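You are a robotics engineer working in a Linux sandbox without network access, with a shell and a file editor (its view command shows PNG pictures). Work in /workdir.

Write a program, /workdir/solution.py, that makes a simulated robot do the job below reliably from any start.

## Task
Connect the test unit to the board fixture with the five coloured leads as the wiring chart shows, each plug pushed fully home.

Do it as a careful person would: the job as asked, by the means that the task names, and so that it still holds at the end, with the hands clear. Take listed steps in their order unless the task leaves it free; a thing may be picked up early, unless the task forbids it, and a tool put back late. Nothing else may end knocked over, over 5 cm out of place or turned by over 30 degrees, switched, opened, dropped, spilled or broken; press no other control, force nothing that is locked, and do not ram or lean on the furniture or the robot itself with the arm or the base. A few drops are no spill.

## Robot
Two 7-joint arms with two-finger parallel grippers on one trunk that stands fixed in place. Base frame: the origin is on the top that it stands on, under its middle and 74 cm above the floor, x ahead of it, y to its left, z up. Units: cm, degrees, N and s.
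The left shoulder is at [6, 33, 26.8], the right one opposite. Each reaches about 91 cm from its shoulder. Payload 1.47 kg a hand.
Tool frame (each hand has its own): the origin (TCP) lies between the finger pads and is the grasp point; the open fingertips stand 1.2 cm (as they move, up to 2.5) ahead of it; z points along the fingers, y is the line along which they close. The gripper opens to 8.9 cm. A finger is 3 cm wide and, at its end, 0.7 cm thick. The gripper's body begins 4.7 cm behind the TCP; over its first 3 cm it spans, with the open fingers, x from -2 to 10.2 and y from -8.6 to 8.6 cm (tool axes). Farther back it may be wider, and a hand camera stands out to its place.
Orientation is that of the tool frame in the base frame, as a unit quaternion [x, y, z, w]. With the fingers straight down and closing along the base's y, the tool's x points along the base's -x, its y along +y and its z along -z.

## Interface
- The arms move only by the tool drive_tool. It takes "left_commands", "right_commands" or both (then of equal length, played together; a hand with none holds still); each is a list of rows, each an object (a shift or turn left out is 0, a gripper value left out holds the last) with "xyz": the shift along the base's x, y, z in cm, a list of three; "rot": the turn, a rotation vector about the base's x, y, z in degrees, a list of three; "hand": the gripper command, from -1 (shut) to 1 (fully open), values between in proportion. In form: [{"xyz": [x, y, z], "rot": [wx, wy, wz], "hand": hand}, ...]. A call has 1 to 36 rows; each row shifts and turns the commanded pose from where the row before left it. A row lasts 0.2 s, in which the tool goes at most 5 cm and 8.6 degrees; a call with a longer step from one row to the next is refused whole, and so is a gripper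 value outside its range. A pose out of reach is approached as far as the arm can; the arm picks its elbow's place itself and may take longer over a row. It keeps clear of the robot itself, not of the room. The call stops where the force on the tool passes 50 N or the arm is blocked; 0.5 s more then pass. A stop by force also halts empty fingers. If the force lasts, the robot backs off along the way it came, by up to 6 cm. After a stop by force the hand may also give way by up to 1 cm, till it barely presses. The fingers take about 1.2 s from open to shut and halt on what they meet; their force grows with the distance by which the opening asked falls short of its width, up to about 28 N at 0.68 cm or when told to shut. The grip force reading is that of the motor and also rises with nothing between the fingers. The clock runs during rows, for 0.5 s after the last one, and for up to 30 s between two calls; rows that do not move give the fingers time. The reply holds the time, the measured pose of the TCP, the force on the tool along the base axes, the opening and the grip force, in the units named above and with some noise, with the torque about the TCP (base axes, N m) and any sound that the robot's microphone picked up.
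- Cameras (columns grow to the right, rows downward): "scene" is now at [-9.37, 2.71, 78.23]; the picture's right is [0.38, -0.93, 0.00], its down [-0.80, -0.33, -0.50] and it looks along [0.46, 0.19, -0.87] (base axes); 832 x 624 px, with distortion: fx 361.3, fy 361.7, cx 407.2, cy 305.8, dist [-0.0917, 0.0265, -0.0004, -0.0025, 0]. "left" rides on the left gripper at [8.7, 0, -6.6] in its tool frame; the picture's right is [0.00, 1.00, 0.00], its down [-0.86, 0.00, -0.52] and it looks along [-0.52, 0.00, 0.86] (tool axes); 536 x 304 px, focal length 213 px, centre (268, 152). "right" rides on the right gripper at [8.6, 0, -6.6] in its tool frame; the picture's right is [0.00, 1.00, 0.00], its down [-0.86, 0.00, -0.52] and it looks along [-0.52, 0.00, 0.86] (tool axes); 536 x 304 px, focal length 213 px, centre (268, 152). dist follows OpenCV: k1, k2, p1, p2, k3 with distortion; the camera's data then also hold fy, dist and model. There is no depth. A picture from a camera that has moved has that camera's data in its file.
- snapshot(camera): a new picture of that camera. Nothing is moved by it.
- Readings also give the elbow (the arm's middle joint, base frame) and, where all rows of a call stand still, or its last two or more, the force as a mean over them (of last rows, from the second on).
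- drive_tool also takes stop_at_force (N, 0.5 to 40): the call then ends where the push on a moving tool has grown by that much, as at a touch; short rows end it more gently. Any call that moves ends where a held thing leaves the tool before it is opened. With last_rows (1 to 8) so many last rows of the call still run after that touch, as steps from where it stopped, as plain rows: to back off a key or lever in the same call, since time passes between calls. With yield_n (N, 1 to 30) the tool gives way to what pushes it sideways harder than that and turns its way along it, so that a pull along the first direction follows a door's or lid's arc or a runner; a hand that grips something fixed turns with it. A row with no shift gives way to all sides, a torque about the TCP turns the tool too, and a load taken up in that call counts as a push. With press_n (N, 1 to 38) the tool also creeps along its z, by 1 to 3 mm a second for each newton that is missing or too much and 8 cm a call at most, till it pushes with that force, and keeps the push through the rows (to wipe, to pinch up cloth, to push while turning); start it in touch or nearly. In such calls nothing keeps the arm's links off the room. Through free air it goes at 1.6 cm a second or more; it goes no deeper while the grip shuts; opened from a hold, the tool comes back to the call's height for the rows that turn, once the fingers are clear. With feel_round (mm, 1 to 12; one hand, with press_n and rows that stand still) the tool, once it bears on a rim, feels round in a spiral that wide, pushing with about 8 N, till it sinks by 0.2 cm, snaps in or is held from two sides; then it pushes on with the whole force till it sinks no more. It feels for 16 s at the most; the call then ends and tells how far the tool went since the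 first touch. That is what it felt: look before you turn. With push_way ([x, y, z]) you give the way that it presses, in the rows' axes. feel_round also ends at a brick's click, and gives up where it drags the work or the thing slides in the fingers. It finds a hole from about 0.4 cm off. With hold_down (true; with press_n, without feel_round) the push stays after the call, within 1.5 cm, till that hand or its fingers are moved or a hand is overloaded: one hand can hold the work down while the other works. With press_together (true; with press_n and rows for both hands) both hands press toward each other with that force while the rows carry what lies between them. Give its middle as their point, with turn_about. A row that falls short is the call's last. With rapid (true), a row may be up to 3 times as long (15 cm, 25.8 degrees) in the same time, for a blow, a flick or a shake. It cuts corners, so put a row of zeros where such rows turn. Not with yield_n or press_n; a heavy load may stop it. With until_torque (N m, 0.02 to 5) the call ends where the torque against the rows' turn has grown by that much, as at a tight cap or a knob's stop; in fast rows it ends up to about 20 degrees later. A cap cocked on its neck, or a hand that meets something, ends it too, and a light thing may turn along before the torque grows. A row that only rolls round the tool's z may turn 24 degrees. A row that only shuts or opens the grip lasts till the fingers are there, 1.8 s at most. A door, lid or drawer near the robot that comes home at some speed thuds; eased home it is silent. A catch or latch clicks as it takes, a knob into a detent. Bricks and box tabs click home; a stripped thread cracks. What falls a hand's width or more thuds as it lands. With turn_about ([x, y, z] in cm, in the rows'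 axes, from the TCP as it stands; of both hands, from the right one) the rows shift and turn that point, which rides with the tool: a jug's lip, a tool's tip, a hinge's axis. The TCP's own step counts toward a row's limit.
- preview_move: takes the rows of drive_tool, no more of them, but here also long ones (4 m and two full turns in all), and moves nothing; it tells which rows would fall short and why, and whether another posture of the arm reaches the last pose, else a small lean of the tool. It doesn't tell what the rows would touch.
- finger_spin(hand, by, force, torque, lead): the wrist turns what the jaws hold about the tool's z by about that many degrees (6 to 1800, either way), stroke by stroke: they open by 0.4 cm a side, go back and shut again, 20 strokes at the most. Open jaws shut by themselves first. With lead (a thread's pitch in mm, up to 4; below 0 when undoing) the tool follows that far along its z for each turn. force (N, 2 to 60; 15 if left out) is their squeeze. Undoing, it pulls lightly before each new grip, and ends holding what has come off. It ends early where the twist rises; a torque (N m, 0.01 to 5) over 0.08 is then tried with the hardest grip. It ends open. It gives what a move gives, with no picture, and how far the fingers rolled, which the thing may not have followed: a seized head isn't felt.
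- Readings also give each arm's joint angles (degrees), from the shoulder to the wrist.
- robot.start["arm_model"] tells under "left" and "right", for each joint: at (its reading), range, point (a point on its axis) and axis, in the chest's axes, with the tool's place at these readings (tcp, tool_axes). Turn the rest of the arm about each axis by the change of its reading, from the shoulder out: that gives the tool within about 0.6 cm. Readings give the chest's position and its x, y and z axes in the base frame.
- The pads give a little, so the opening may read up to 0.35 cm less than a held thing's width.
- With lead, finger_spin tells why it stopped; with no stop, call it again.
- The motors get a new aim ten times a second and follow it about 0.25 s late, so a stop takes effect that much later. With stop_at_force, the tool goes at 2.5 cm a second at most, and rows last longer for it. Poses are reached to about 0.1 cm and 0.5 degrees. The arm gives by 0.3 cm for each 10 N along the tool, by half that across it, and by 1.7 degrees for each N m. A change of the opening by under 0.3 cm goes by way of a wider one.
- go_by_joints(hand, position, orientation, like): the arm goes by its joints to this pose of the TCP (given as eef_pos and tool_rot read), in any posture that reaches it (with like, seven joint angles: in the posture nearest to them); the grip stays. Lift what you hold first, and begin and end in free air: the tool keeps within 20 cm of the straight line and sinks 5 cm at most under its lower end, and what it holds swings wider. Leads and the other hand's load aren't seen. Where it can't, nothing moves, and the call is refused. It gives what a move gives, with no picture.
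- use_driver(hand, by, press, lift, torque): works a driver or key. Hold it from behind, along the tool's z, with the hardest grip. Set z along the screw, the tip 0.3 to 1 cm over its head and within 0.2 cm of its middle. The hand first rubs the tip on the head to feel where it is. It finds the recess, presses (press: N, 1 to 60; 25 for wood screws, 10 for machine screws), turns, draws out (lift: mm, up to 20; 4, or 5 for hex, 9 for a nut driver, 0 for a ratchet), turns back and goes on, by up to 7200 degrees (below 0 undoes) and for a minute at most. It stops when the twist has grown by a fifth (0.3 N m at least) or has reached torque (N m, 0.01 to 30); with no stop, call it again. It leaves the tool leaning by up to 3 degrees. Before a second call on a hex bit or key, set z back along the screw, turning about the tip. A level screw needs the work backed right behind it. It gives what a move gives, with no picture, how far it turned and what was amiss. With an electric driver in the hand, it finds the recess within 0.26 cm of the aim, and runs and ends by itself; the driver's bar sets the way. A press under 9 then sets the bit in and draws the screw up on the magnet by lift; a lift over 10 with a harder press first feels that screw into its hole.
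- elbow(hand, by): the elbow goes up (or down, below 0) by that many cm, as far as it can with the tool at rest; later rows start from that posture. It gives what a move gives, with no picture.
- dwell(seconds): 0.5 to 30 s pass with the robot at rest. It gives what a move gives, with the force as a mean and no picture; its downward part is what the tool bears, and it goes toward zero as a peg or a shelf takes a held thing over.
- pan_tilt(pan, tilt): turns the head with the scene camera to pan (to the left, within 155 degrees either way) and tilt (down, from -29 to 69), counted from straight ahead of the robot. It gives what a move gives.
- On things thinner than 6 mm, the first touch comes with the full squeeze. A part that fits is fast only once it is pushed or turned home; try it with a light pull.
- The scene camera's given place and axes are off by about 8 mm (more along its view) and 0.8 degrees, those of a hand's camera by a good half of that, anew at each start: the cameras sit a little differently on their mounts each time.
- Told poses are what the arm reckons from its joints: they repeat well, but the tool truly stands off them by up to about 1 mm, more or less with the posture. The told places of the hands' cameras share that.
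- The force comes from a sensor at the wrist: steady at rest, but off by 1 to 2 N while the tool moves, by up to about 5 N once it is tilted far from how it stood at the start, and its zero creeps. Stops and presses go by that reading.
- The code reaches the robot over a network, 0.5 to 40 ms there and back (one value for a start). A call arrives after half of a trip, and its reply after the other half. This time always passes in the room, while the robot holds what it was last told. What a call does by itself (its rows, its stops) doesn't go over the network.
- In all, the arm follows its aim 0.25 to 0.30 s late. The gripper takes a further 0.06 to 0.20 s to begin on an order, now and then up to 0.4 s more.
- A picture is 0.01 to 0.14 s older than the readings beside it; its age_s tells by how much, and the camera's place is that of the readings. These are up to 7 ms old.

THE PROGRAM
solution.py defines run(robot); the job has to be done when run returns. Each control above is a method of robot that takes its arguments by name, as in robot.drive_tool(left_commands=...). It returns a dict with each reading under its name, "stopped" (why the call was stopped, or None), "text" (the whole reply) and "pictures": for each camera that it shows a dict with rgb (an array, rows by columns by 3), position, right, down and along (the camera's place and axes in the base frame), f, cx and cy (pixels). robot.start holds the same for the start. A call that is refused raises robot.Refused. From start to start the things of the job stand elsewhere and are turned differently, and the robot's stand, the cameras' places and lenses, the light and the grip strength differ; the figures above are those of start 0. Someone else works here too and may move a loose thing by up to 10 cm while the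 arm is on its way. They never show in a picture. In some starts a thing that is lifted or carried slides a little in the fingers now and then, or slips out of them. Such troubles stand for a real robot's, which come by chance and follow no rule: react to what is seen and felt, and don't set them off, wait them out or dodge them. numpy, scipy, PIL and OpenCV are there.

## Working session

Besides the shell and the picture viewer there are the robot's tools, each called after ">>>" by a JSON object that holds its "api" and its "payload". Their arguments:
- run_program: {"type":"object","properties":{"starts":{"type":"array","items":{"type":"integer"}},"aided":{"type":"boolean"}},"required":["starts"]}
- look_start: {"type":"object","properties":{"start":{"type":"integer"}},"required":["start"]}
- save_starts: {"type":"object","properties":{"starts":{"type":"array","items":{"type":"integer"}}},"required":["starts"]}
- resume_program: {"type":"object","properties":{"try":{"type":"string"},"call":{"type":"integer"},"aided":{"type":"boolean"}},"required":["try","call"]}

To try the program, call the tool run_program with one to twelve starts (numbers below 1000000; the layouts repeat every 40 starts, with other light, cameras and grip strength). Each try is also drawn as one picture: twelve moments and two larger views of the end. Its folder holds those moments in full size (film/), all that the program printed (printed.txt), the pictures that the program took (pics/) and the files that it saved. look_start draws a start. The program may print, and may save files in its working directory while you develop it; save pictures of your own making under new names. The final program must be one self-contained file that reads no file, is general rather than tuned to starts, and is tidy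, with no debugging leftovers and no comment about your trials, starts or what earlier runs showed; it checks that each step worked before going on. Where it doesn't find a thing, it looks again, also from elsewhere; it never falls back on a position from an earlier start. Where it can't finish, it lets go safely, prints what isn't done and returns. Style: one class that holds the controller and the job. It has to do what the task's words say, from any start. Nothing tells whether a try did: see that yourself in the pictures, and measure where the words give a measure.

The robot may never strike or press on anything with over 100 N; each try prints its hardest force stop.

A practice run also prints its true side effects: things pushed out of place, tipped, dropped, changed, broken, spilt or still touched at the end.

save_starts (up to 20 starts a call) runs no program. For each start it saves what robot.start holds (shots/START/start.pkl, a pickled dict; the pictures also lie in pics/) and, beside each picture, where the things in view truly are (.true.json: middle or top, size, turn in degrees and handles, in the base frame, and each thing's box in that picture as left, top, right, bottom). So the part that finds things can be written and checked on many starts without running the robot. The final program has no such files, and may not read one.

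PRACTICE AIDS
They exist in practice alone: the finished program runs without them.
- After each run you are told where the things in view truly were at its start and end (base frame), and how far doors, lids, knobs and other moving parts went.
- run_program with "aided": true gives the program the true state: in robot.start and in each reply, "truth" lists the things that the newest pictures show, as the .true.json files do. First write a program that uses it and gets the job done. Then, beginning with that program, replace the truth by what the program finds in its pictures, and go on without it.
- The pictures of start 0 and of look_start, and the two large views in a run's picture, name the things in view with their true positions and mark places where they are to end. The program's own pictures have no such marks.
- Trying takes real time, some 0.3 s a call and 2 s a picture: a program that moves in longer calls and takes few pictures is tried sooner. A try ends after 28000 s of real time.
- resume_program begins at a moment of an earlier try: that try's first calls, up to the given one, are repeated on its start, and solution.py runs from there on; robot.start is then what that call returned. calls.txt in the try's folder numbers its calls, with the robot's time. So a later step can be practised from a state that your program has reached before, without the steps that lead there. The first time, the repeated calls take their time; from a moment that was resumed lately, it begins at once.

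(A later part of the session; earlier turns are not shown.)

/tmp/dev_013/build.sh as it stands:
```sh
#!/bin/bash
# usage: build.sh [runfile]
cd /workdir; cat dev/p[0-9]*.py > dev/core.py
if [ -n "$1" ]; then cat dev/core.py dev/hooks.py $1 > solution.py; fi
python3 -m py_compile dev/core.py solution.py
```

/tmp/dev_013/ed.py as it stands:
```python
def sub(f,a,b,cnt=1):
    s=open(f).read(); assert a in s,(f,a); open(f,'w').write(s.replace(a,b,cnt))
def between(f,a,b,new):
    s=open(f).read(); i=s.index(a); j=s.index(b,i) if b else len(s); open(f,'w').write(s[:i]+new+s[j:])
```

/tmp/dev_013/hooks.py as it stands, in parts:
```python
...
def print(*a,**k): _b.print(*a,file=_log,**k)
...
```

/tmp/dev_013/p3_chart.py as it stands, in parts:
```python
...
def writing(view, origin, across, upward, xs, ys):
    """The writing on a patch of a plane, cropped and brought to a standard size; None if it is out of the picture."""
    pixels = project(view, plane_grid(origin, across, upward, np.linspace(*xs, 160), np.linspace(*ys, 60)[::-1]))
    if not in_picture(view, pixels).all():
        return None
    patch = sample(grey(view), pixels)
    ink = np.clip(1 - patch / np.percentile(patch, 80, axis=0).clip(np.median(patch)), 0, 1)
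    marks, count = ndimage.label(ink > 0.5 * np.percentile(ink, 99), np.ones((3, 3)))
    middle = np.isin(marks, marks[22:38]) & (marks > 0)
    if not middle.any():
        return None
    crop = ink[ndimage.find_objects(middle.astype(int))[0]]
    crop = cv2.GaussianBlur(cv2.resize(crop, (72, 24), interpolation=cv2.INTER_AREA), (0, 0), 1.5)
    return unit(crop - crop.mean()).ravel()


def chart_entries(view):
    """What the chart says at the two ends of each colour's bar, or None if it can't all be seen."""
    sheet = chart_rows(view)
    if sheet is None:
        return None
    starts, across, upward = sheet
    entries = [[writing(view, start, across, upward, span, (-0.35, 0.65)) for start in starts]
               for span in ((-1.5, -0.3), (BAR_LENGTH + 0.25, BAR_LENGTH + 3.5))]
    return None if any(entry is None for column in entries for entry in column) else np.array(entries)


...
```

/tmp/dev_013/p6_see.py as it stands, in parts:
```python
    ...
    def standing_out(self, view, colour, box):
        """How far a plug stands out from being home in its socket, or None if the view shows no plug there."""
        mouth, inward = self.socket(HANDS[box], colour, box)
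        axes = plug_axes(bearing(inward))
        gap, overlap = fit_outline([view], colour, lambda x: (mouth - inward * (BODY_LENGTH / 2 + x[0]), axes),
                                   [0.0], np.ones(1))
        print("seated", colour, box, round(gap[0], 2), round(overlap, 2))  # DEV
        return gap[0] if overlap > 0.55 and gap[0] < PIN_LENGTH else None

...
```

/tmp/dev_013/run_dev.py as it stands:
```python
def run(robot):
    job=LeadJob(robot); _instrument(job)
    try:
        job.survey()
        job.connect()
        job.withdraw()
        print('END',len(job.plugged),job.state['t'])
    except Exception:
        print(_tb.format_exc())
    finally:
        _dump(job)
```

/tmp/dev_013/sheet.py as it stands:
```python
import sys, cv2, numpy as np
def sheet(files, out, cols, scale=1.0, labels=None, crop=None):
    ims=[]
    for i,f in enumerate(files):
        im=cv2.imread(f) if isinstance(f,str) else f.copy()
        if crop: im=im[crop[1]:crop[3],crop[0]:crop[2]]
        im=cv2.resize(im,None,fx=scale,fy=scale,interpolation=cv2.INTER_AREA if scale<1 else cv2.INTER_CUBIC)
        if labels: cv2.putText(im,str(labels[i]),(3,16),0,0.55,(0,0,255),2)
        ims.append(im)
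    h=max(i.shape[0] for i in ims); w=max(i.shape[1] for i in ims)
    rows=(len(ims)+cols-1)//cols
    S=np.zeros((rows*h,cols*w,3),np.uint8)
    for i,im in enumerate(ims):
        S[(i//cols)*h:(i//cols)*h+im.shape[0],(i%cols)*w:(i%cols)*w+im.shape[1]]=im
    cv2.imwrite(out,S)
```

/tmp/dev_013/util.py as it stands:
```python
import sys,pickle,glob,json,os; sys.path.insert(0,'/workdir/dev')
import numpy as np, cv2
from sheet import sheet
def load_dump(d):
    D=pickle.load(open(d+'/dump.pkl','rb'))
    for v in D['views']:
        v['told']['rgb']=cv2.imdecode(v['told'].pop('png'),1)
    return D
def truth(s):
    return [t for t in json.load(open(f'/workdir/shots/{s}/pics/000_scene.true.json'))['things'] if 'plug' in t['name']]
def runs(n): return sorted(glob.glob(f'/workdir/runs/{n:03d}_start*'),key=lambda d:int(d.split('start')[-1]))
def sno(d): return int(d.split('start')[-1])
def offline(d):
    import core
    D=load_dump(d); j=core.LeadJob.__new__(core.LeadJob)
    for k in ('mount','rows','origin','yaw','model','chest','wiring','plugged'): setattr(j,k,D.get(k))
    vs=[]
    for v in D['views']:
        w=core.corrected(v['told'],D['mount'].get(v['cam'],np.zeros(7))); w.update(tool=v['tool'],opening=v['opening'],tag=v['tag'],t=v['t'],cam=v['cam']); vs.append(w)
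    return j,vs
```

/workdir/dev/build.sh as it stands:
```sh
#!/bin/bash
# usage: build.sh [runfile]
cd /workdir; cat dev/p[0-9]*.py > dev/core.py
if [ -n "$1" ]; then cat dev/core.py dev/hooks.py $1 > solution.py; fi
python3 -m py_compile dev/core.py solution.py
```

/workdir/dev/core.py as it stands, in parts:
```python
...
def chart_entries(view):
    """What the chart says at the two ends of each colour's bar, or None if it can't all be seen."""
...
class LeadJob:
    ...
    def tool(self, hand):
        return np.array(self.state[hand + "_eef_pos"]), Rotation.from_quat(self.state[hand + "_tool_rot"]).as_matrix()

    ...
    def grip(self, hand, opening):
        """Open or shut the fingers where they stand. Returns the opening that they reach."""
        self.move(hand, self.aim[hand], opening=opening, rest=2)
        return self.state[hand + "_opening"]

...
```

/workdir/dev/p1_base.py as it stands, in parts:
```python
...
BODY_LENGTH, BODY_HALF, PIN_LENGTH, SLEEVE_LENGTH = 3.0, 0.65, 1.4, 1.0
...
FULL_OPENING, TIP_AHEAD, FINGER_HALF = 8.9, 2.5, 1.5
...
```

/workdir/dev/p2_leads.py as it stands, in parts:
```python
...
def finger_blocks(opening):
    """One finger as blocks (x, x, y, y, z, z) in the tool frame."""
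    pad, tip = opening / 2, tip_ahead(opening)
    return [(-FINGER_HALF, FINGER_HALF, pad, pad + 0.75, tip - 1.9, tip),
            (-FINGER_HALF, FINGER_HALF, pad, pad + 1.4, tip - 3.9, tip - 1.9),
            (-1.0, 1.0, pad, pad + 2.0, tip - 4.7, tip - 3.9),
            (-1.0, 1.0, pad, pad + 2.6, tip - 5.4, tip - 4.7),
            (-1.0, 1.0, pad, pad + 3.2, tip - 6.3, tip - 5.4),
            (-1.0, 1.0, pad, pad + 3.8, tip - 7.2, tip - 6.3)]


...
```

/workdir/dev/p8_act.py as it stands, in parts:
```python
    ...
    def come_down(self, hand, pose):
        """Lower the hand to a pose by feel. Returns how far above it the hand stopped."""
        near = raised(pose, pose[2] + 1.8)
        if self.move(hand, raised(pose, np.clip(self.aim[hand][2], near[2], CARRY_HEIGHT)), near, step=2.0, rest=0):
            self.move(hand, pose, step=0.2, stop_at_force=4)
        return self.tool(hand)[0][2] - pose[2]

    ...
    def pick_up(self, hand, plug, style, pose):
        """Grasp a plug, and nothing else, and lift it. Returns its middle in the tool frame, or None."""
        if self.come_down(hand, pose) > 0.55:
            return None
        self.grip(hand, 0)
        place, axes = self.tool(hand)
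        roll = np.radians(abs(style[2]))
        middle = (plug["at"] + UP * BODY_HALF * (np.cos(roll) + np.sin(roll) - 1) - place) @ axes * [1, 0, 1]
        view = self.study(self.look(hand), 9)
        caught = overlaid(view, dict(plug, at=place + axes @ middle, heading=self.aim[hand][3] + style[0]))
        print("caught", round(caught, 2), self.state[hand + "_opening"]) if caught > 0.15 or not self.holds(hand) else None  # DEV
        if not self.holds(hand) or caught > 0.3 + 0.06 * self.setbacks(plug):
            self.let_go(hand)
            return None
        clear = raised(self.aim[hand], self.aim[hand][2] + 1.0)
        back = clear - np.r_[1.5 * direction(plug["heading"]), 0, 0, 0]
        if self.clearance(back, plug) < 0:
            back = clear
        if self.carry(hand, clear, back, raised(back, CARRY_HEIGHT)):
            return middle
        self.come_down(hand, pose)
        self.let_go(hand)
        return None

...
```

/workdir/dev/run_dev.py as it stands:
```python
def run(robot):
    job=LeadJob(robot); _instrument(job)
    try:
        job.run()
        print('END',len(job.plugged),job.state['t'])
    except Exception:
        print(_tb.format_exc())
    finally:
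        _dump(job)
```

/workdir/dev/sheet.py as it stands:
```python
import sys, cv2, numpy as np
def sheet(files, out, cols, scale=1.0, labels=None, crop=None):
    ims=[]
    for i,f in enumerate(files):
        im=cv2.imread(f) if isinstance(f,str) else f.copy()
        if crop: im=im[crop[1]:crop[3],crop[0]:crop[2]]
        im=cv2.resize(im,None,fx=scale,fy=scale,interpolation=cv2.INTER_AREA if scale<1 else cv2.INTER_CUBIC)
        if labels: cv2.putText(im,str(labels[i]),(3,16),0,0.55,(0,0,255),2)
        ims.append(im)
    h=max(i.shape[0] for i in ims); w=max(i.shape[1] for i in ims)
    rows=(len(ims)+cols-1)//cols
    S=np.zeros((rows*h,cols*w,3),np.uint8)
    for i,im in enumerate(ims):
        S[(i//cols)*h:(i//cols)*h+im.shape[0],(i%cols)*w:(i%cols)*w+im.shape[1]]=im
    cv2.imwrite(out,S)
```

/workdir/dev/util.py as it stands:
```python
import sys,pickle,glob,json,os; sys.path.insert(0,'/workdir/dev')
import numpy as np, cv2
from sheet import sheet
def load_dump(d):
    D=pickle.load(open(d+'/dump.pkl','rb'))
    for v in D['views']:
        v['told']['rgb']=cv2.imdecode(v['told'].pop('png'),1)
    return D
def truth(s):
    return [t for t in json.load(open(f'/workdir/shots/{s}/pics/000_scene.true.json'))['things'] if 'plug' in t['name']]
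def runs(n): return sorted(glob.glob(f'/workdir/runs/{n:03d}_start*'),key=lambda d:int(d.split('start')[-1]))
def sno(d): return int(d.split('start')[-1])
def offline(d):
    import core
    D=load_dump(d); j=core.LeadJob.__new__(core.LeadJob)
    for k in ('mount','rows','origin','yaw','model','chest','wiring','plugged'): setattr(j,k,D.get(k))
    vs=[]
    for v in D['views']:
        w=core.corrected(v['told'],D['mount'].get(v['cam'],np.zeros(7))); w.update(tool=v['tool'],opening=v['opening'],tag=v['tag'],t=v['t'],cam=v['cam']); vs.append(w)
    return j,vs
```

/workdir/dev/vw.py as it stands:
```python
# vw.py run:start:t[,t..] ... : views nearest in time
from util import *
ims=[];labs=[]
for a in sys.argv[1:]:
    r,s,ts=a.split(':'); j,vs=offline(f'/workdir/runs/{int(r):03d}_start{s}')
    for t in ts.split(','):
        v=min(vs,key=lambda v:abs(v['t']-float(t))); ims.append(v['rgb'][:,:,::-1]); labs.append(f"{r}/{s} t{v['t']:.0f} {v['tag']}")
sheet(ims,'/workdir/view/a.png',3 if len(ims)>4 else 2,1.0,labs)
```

```bash
cd /workdir/dev && python3 vw.py 16:0:56,62 16:19:89,94 16:27:55,61 15:15:92,98 16:22:56 15:16:55 15:15:54 16:28:56,62; grep -h -A5 "^HANDLE.*, -\?\(8\|13\|18\))" ../runs/01[56]_*/log.txt | grep -v closeup | python3 -c "
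import sys,re
L=sys.stdin.read().split('\n')
for i,l in enumerate(L):
    if l.startswith('HANDLE') and i+3<len(L):
        m=re.search(r'->\[(.*?)\] h(\S+) e\[(.*?)\]',L[i+3])
        if m and float(m.group(1).split()[1])<8: print(re.sub(r'\s+',' ',l[7:]),'|',m.group(1),m.group(2),'e',m.group(3).split()[2],'STOP' if 'stopped' in L[i+3] else '')
"
```

```text
green 0 [-5. 3.1] right (0, 0, -18) 87.2 | -4.76  4.17  3.04 73 e 0.04 
blue 1 [27.6 0.5] left (0, 0, 13) 162.9 | 27.45  1.36  2.88 -52 e -0.02 
black 0 [-27.6 0.7] right (0, 0, -13) 204.8 | -27.28   1.2    2.9  77 e -0. 
blue 0 [-20.4 6.3] right (0, 0, -8) 84.1 | -19.95   6.79   3.21 75 e 0.06 
green 0 [-11.5 4.3] right (0, 0, -8) 50.3 | -10.84   4.87   4.1  80 e 0.95 STOP
blue 0 [-19.3 4.9] right (0, 0, -8) 88.7 | -18.76   5.5    3.65 88 e 0.55 STOP
blue 1 [14.4 3.8] left (0, 0, 13) 51.0 | 13.74  4.6   3.51 -96 e 0.61 STOP
blue 1 [11.1 4. ] left (0, 0, 13) 115.7 | 10.69  4.96  3.23 -77 e 0.33 STOP
blue 0 [-18.4 4.2] right (0, 0, -13) 49.7 | -17.72   4.9    3.35 87 e 0.45 STOP
black 1 [27.8 0.2] left (0, 0, 18) 90.2 | 27.21  1.16  2.98 -89 e -0.02 
black 0 [-27. 2.1] right (0, 0, -13) 123.7 | -26.7    2.86   2.92 67 e 0.02 
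blue 0 [-18. 6.2] right (0, 0, -8) 86.5 | -17.4    6.68   2.76 84 e -0.02 STOP
blue 1 [29.5 1.3] left (0, 0, 8) 200.3 | 28.86  1.92  2.8  -85 e 0.02 
blue 1 [26.1 3.5] left (0, 0, 13) 87.6 | 25.51  3.97  2.86 -91 e -0.04 
blue 0 [-20.2 3.8] right (0, 0, -13) 202.3 | -20.14   4.57   2.97 46 e 0.07 
blue 0 [-17.9 3.5] right (0, 0, -18) 51.3 | -17.31   4.33   2.97 90 e -0.03 
blue 0 [-18.5 5.7] right (0, 0, -13) 86.5 | -17.75   6.1    2.9  100 e -0. 
blue 0 [-19.8 4.7] right (0, 0, -13) 87.1 | -19.07   5.3    2.88 89 e -0.02 
black 1 [22.8 3.6] left (0, 0, 8) 169.0 | 22.68  4.31  3.19 -40 e -0.01 
black 0 [-16.7 4.2] right (0, 0, -13) 52.2 | -15.78   4.73   3.39 103 e 0.49 STOP
black 1 [30.6 1.7] left (0, 0, 8) 78.6 | 29.92  1.94  2.8  -88 e 0.02 
green 1 [13.5 4.3] left (0, 0, 13) 159.4 | 12.84  4.92  3.33 -93 e 0.43 STOP
green 0 [-22.6 2.8] right (0, 0, -18) 199.5 | -22.35   4.02   3.14 68 e 0.14 
green 0 [-14.4 5. ] right (0, 0, -8) 85.2 | -13.68   5.4    3.75 96 e 0.55 STOP
blue 1 [23.6 3.2] left (0, 0, 18) 146.9 | 23.18  4.16  3.22 -88 e 0.22 STOP
blue 0 [-21.3 6.2] right (0, 0, -8) 202.1 | -20.67   6.58   3.21 88 e 0.01 
blue 1 [25. 5.5] left (0, 0, 8) 90.1 | 24.53  6.    2.77 -76 e -0.01 
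black 1 [17.5 3.4] left (0, 0, 18) 126.2 | 16.88  4.23  3.08 -85 e 0.08 
yellow 1 [16.1 3.7] left (0, 0, 13) 52.7 | 15.63  4.75  3.48 -77 e 0.58 STOP
yellow 1 [12.1 4.8] left (0, 0, 8) 108.0 | 11.73  5.57  3.3  -73 e 0.1 
blue 1 [23.3 6.2] left (0, 0, 8) 146.7 | 22.85  6.82  2.8  -74 e 0.02 
green 0 [-14.1 5.2] right (0, 0, -13) 49.6 | -13.48   5.75   2.91 87 e 0.01 
blue 1 [16.9 6.2] left (0, 0, 8) 90.0 | 16.19  6.49  2.8  -95 e 0.02 
blue 1 [23.3 3.5] left (0, 0, 18) 195.2 | 22.9   4.39  3.05 -76 e 0.05 
blue 0 [-19.6 5.8] right (0, 0, -8) 51.7 | -18.99   6.15   2.71 86 e -0.07 
black 0 [-28.8 -1.4] right (0, 0, -18) 93.3 | -28.4   -0.5    3.04 71 e 0.04 
green 1 [27.4 3.4] left (0, 0, 13) 172.3 | 26.99  4.15  2.9  -72 e -0. 
blue 0 [-21.3 4.8] right (0, 0, -8) 51.9 | -20.75   5.38   3.71 82 e 0.51 STOP
blue 1 [23.3 3.3] left (0, 0, 18) 52.1 | 22.73  4.33  3.06 -87 e 0.06 STOP
black 1 [19.3 4.3] left (0, 0, 13) 53.3 | 18.67  5.    2.95 -88 e 0.05 
blue 0 [-17.7 6. ] right (0, 0, -8) 92.9 | -17.19   6.26   2.93 92 e 0.04 
black 0 [-25.2 3.8] right (0, 0, -13) 133.9 | -24.81   4.57   3.25 74 e 0.35 STOP
blue 1 [28.9 1.3] left (0, 0, 8) 172.1 | 29.49  3.99 12.   -65 e 0. 
blue 1 [28.9 1.3] left (0, 0, 13) 175.0 | 28.57  2.12  2.91 -65 e 0.01 
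```

View /workdir/view/a.png

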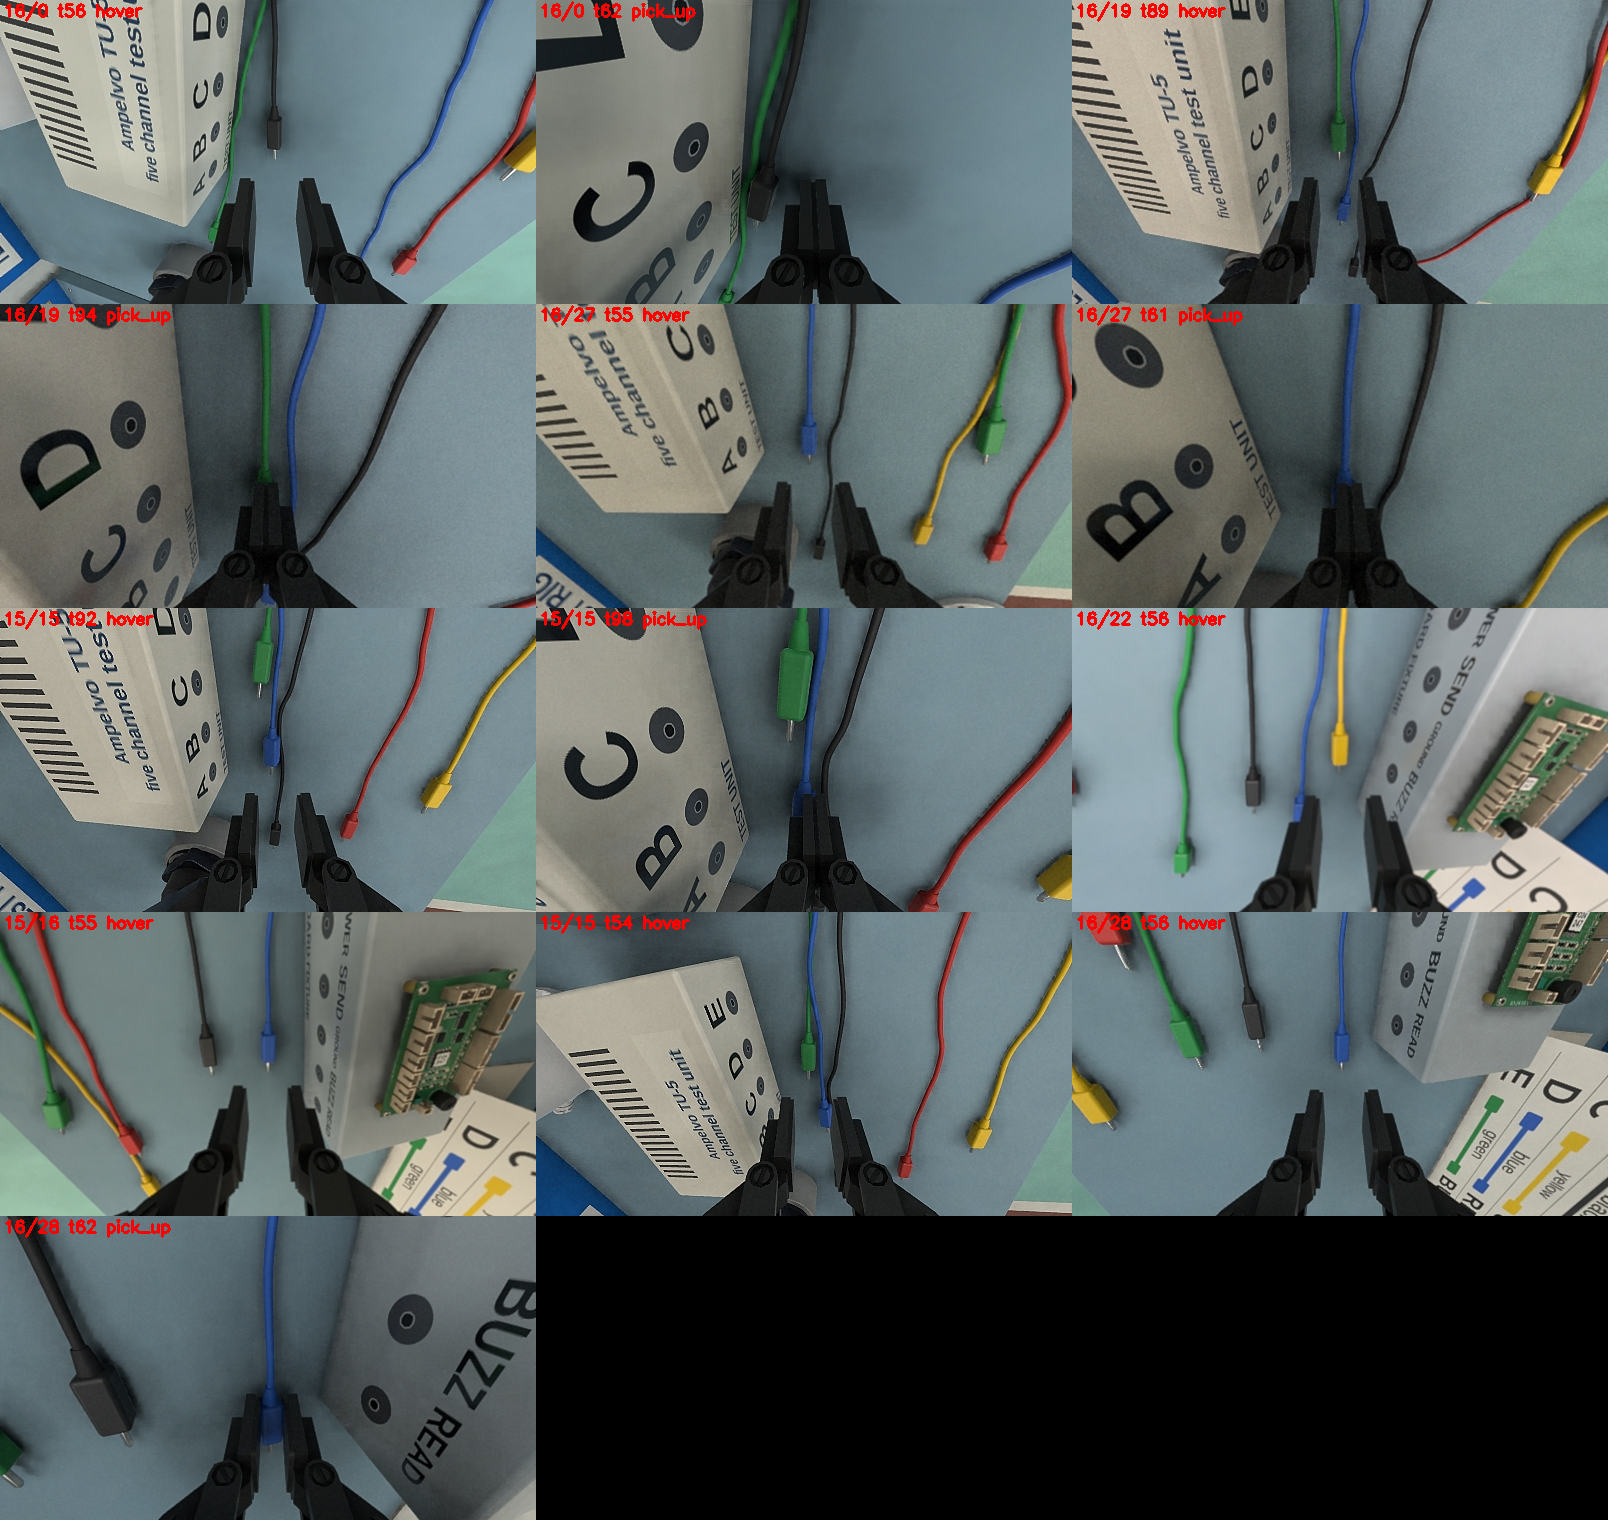

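```bash
cd /workdir/dev && python3 - <<'EOF'
from ed import *
sub('p2_leads.py','''            (-1.0, 1.0, pad, pad + 3.8, tip - 7.2, tip - 6.3)]''','''            (-1.0, 1.0, pad, pad + 3.8, tip - 7.2, tip - 6.3),
            (-1.0, 1.0, pad + 4.4, pad + 4.85, tip - 7.2, tip - 6.45)]''')
sub('p6_see.py','if overlap > 0.55 and gap[0] < PIN_LENGTH else None','if overlap > 0.55 and -0.5 < gap[0] < PIN_LENGTH else None')
sub('p8_act.py','''        if self.come_down(hand, pose) > 0.55:
            return None
        self.grip(hand, 0)
        place, axes = self.tool(hand)
''','''        self.come_down(hand, pose)
        place, axes = self.tool(hand)
        if (plug["at"] - place) @ axes[:, 2] > TIP_AHEAD + 0.3:
            return None
        self.grip(hand, 0)
        place, axes = self.tool(hand)
''')
EOF
grep "^chart" ../runs/016_*/log.txt | grep -v "0.[4-9].*0.[4-9]"; cat t14.py
```

```text
from util import *
from core import *
import core
ims=[]
patches=[]
_s=core.sample
def spy(im,px):
    o=_s(im,px)
    if o.shape==(60,160): patches.append(o)
    return o
core.sample=spy
want=[(0,2,4,3,1),(0,1,3,4,2)]
for d in sum((runs(int(n)) for n in sys.argv[1:]),[]):
    j,vs=offline(d); r=[v for v in vs if v['tag'] in('run','read_chart')][:3]
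    patches.clear(); 
    lab=[socket_labels([v for v in vs if v['tag']=='calibrate' and v['cam']==HANDS[h]][1],j.rows[HANDS[h]][h]) for h in (0,1)]
    out=[]
    for k,v in enumerate(r):
        e=chart_entries(v)
        if k==0: ims+=[np.repeat(p.astype(np.uint8)[...,None],3,2) for p in patches]
        if e is None: out.append(None); continue
        for h in (0,1):
            M=e[h]@lab[h].T; o,m=pair_up(M); out.append(('' if o==want[h] else 'WRONG')+f"{M[range(5),o].min():.2f}/{m:.2f}")
    print(sno(d),out)
sheet(ims[:120],'/workdir/view/a.png',10,1)
```

```bash
cd /workdir && grep -c "^chart" runs/016_*/log.txt | grep -v ":1"; d=$(grep -c "^chart" runs/016_*/log.txt | grep -v ":1" | head -1 | cut -d/ -f2); grep "^chart" runs/$d/log.txt; cd dev; cat > /tmp/t.py <<EOF
import sys; sys.path.insert(0,'/workdir/dev')
from util import *
import core
from core import *
j,vs=offline('/workdir/runs/$d'); r=[v for v in vs if v['tag']=='read_chart']
patches=[];_s=core.sample
def spy(im,px):
    o=_s(im,px)
    if o.shape==(60,160): patches.append(o)
    return o
core.sample=spy
for v in r: chart_entries(v)
P=[np.repeat(p.astype(np.uint8)[...,None],3,2) for p in patches]
sheet(P,'/tmp/p.png',5,1); a=cv2.imread('/tmp/p.png'); b=np.hstack([v['rgb'][:,:,::-1] for v in r[:2]])
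W=max(a.shape[1],b.shape[1]); pad=lambda x:np.pad(x,((0,0),(0,W-x.shape[1]),(0,0)))
cv2.imwrite('/workdir/view/a.png',np.vstack([pad(b),pad(a)]))
EOF
python3 /tmp/t.py
```

```text
runs/016_start25/log.txt:2
chart ((0, 2, 4, 3, 1), (0, 1, 3, 4, 2)) [0.6  0.01]
chart ((0, 2, 4, 3, 1), (0, 1, 3, 4, 2)) [0.52 0.83]
```

View /workdir/view/a.png

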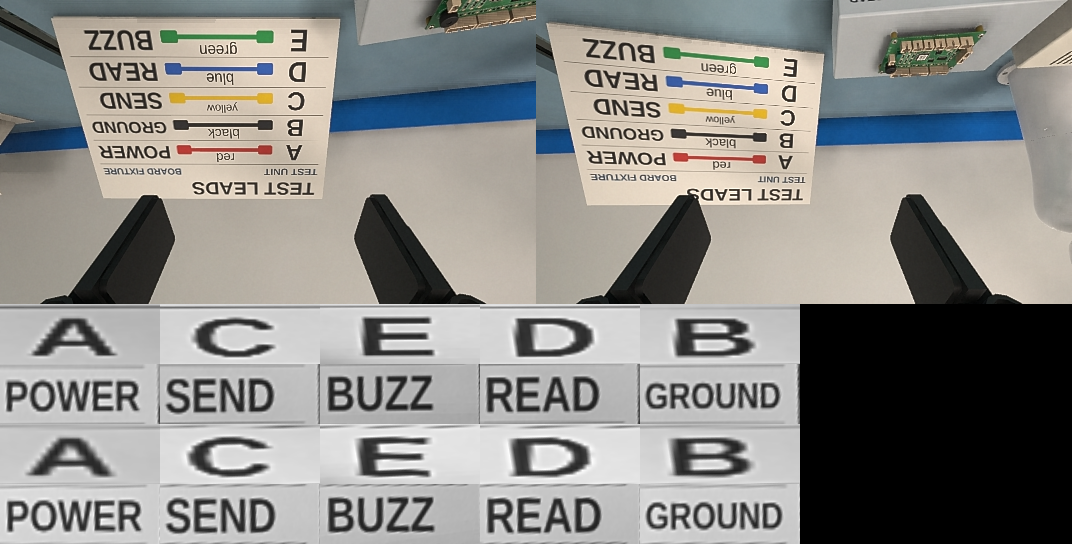

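```bash
cd /workdir/dev && python3 - <<'EOF'
from ed import *
sub('p3_chart.py','''    marks, count = ndimage.label(ink > 0.5 * np.percentile(ink, 99), np.ones((3, 3)))
    middle = np.isin(marks, marks[22:38]) & (marks > 0)''','''    marks, _ = ndimage.label(ink > 0.5 * np.percentile(ink, 99), np.ones((3, 3)))
    middle = np.isin(marks, marks[22:38]) & (marks > 0)''')
sub('p3_chart.py','BAR_LENGTH + 3.5)','BAR_LENGTH + 3.3)')
EOF
./build.sh dev/run_dev.py; python3 t14.py 15 16 | tr '\n' ' '
```

```text
1 ['0.96/0.49', '0.93/0.85'] 2 ['0.97/0.52', '0.81/0.92'] 5 ['0.97/0.52', '0.71/0.97'] 6 ['0.93/0.55', '0.70/0.94'] 8 ['0.95/0.54', '0.77/0.91'] 9 [None, '-0.05/0.47', '0.83/0.84'] 10 ['0.96/0.53', '0.73/0.87'] 13 ['0.95/0.49', '0.75/0.96'] 15 ['0.95/0.60', '0.80/0.90'] 16 ['0.97/0.59', '0.75/0.89'] 17 ['0.97/0.62', '0.93/0.89'] 18 ['0.98/0.51', '0.82/0.85'] 0 ['0.98/0.57', '0.78/0.91'] 19 ['0.97/0.47', '0.84/0.89'] 20 ['0.92/0.50', '0.70/0.94'] 21 ['0.97/0.54', '0.83/0.77'] 22 ['0.97/0.56', '0.76/0.89'] 23 ['0.96/0.53', '0.85/0.89'] 24 ['0.93/0.50', '0.78/0.86'] 25 ['0.97/0.64', '0.84/0.86', '0.95/0.56', '0.82/0.84'] 26 ['0.96/0.51', '0.84/0.83'] 27 ['0.96/0.54', '0.78/0.87'] 28 ['0.98/0.54', '0.73/0.88'] 29 ['0.92/0.51', '0.84/0.86'] 
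```

View /workdir/view/a.png

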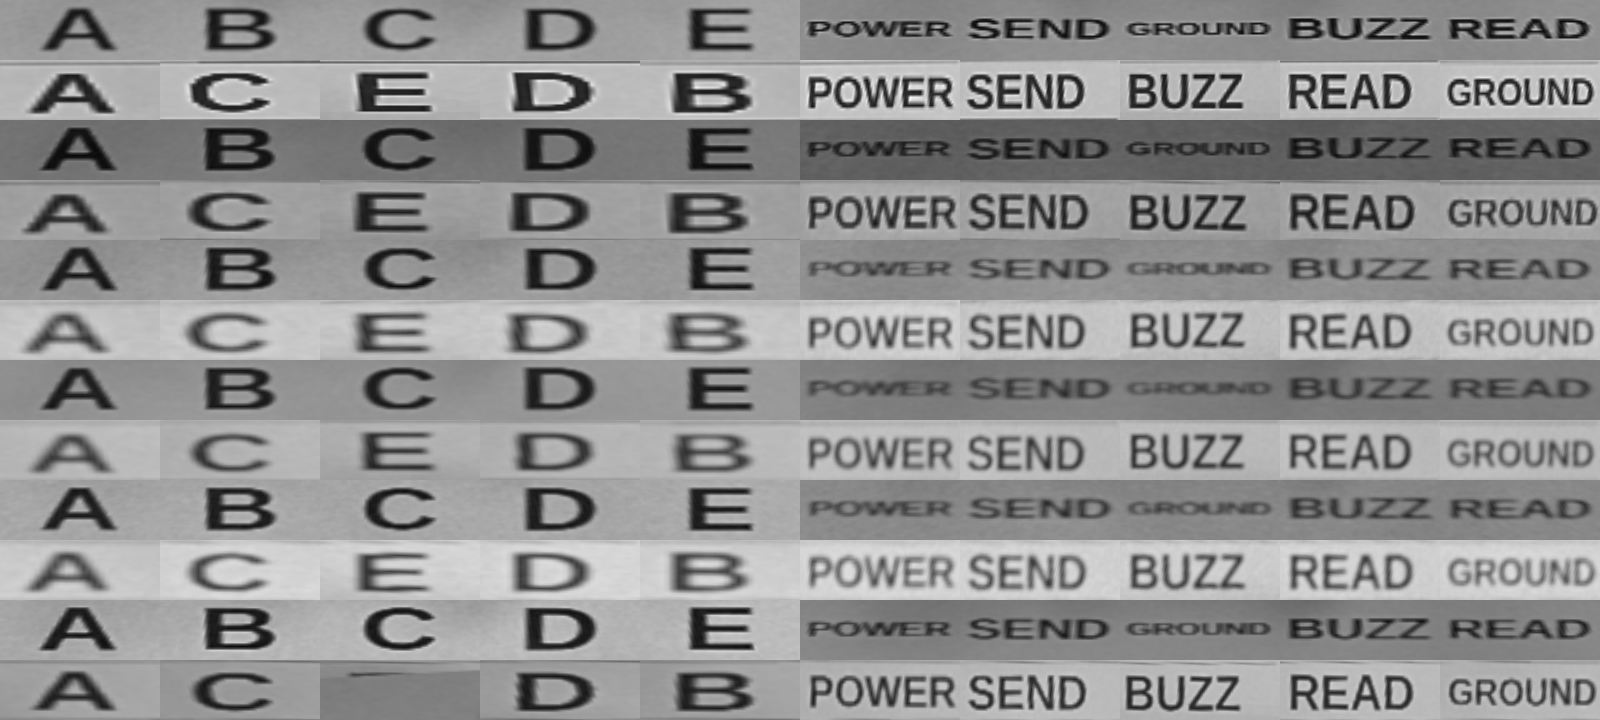

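```bash
cd /workdir/dev && sed -i 's/BAR_LENGTH + 3.3)/BAR_LENGTH + 3.36)/' p3_chart.py && ./build.sh dev/run_dev.py && python3 - <<'EOF'
import glob,re,numpy as np
for f in sorted(glob.glob('/workdir/runs/01[2-6]_*/log.txt')):
    h=None
    for l in open(f):
        if l.startswith('HANDLE'): h=np.array(re.search(r'\[(.*?)\]',l).group(1).split(),float); hl=l
        if l.startswith('closeup'):
            c=np.array(re.search(r'\[(.*?)\]',l).group(1).split(),float)[:2]
            if np.linalg.norm(c-h)>0.8: print(f.split('/')[-2],hl.strip(),l.strip())
EOF
```

```text
012_start2 HANDLE yellow 0 [-10.9   9.3] right (0, 0, 0) 393.5 closeup yellow [-11.74   9.48   0.65] 149 0.68 0.24
012_start5 HANDLE blue 0 [-6.8  3.3] right (0, 0, 13) 197.6 closeup blue [-6.14  3.86  0.65] -115 0.72 0.04
```

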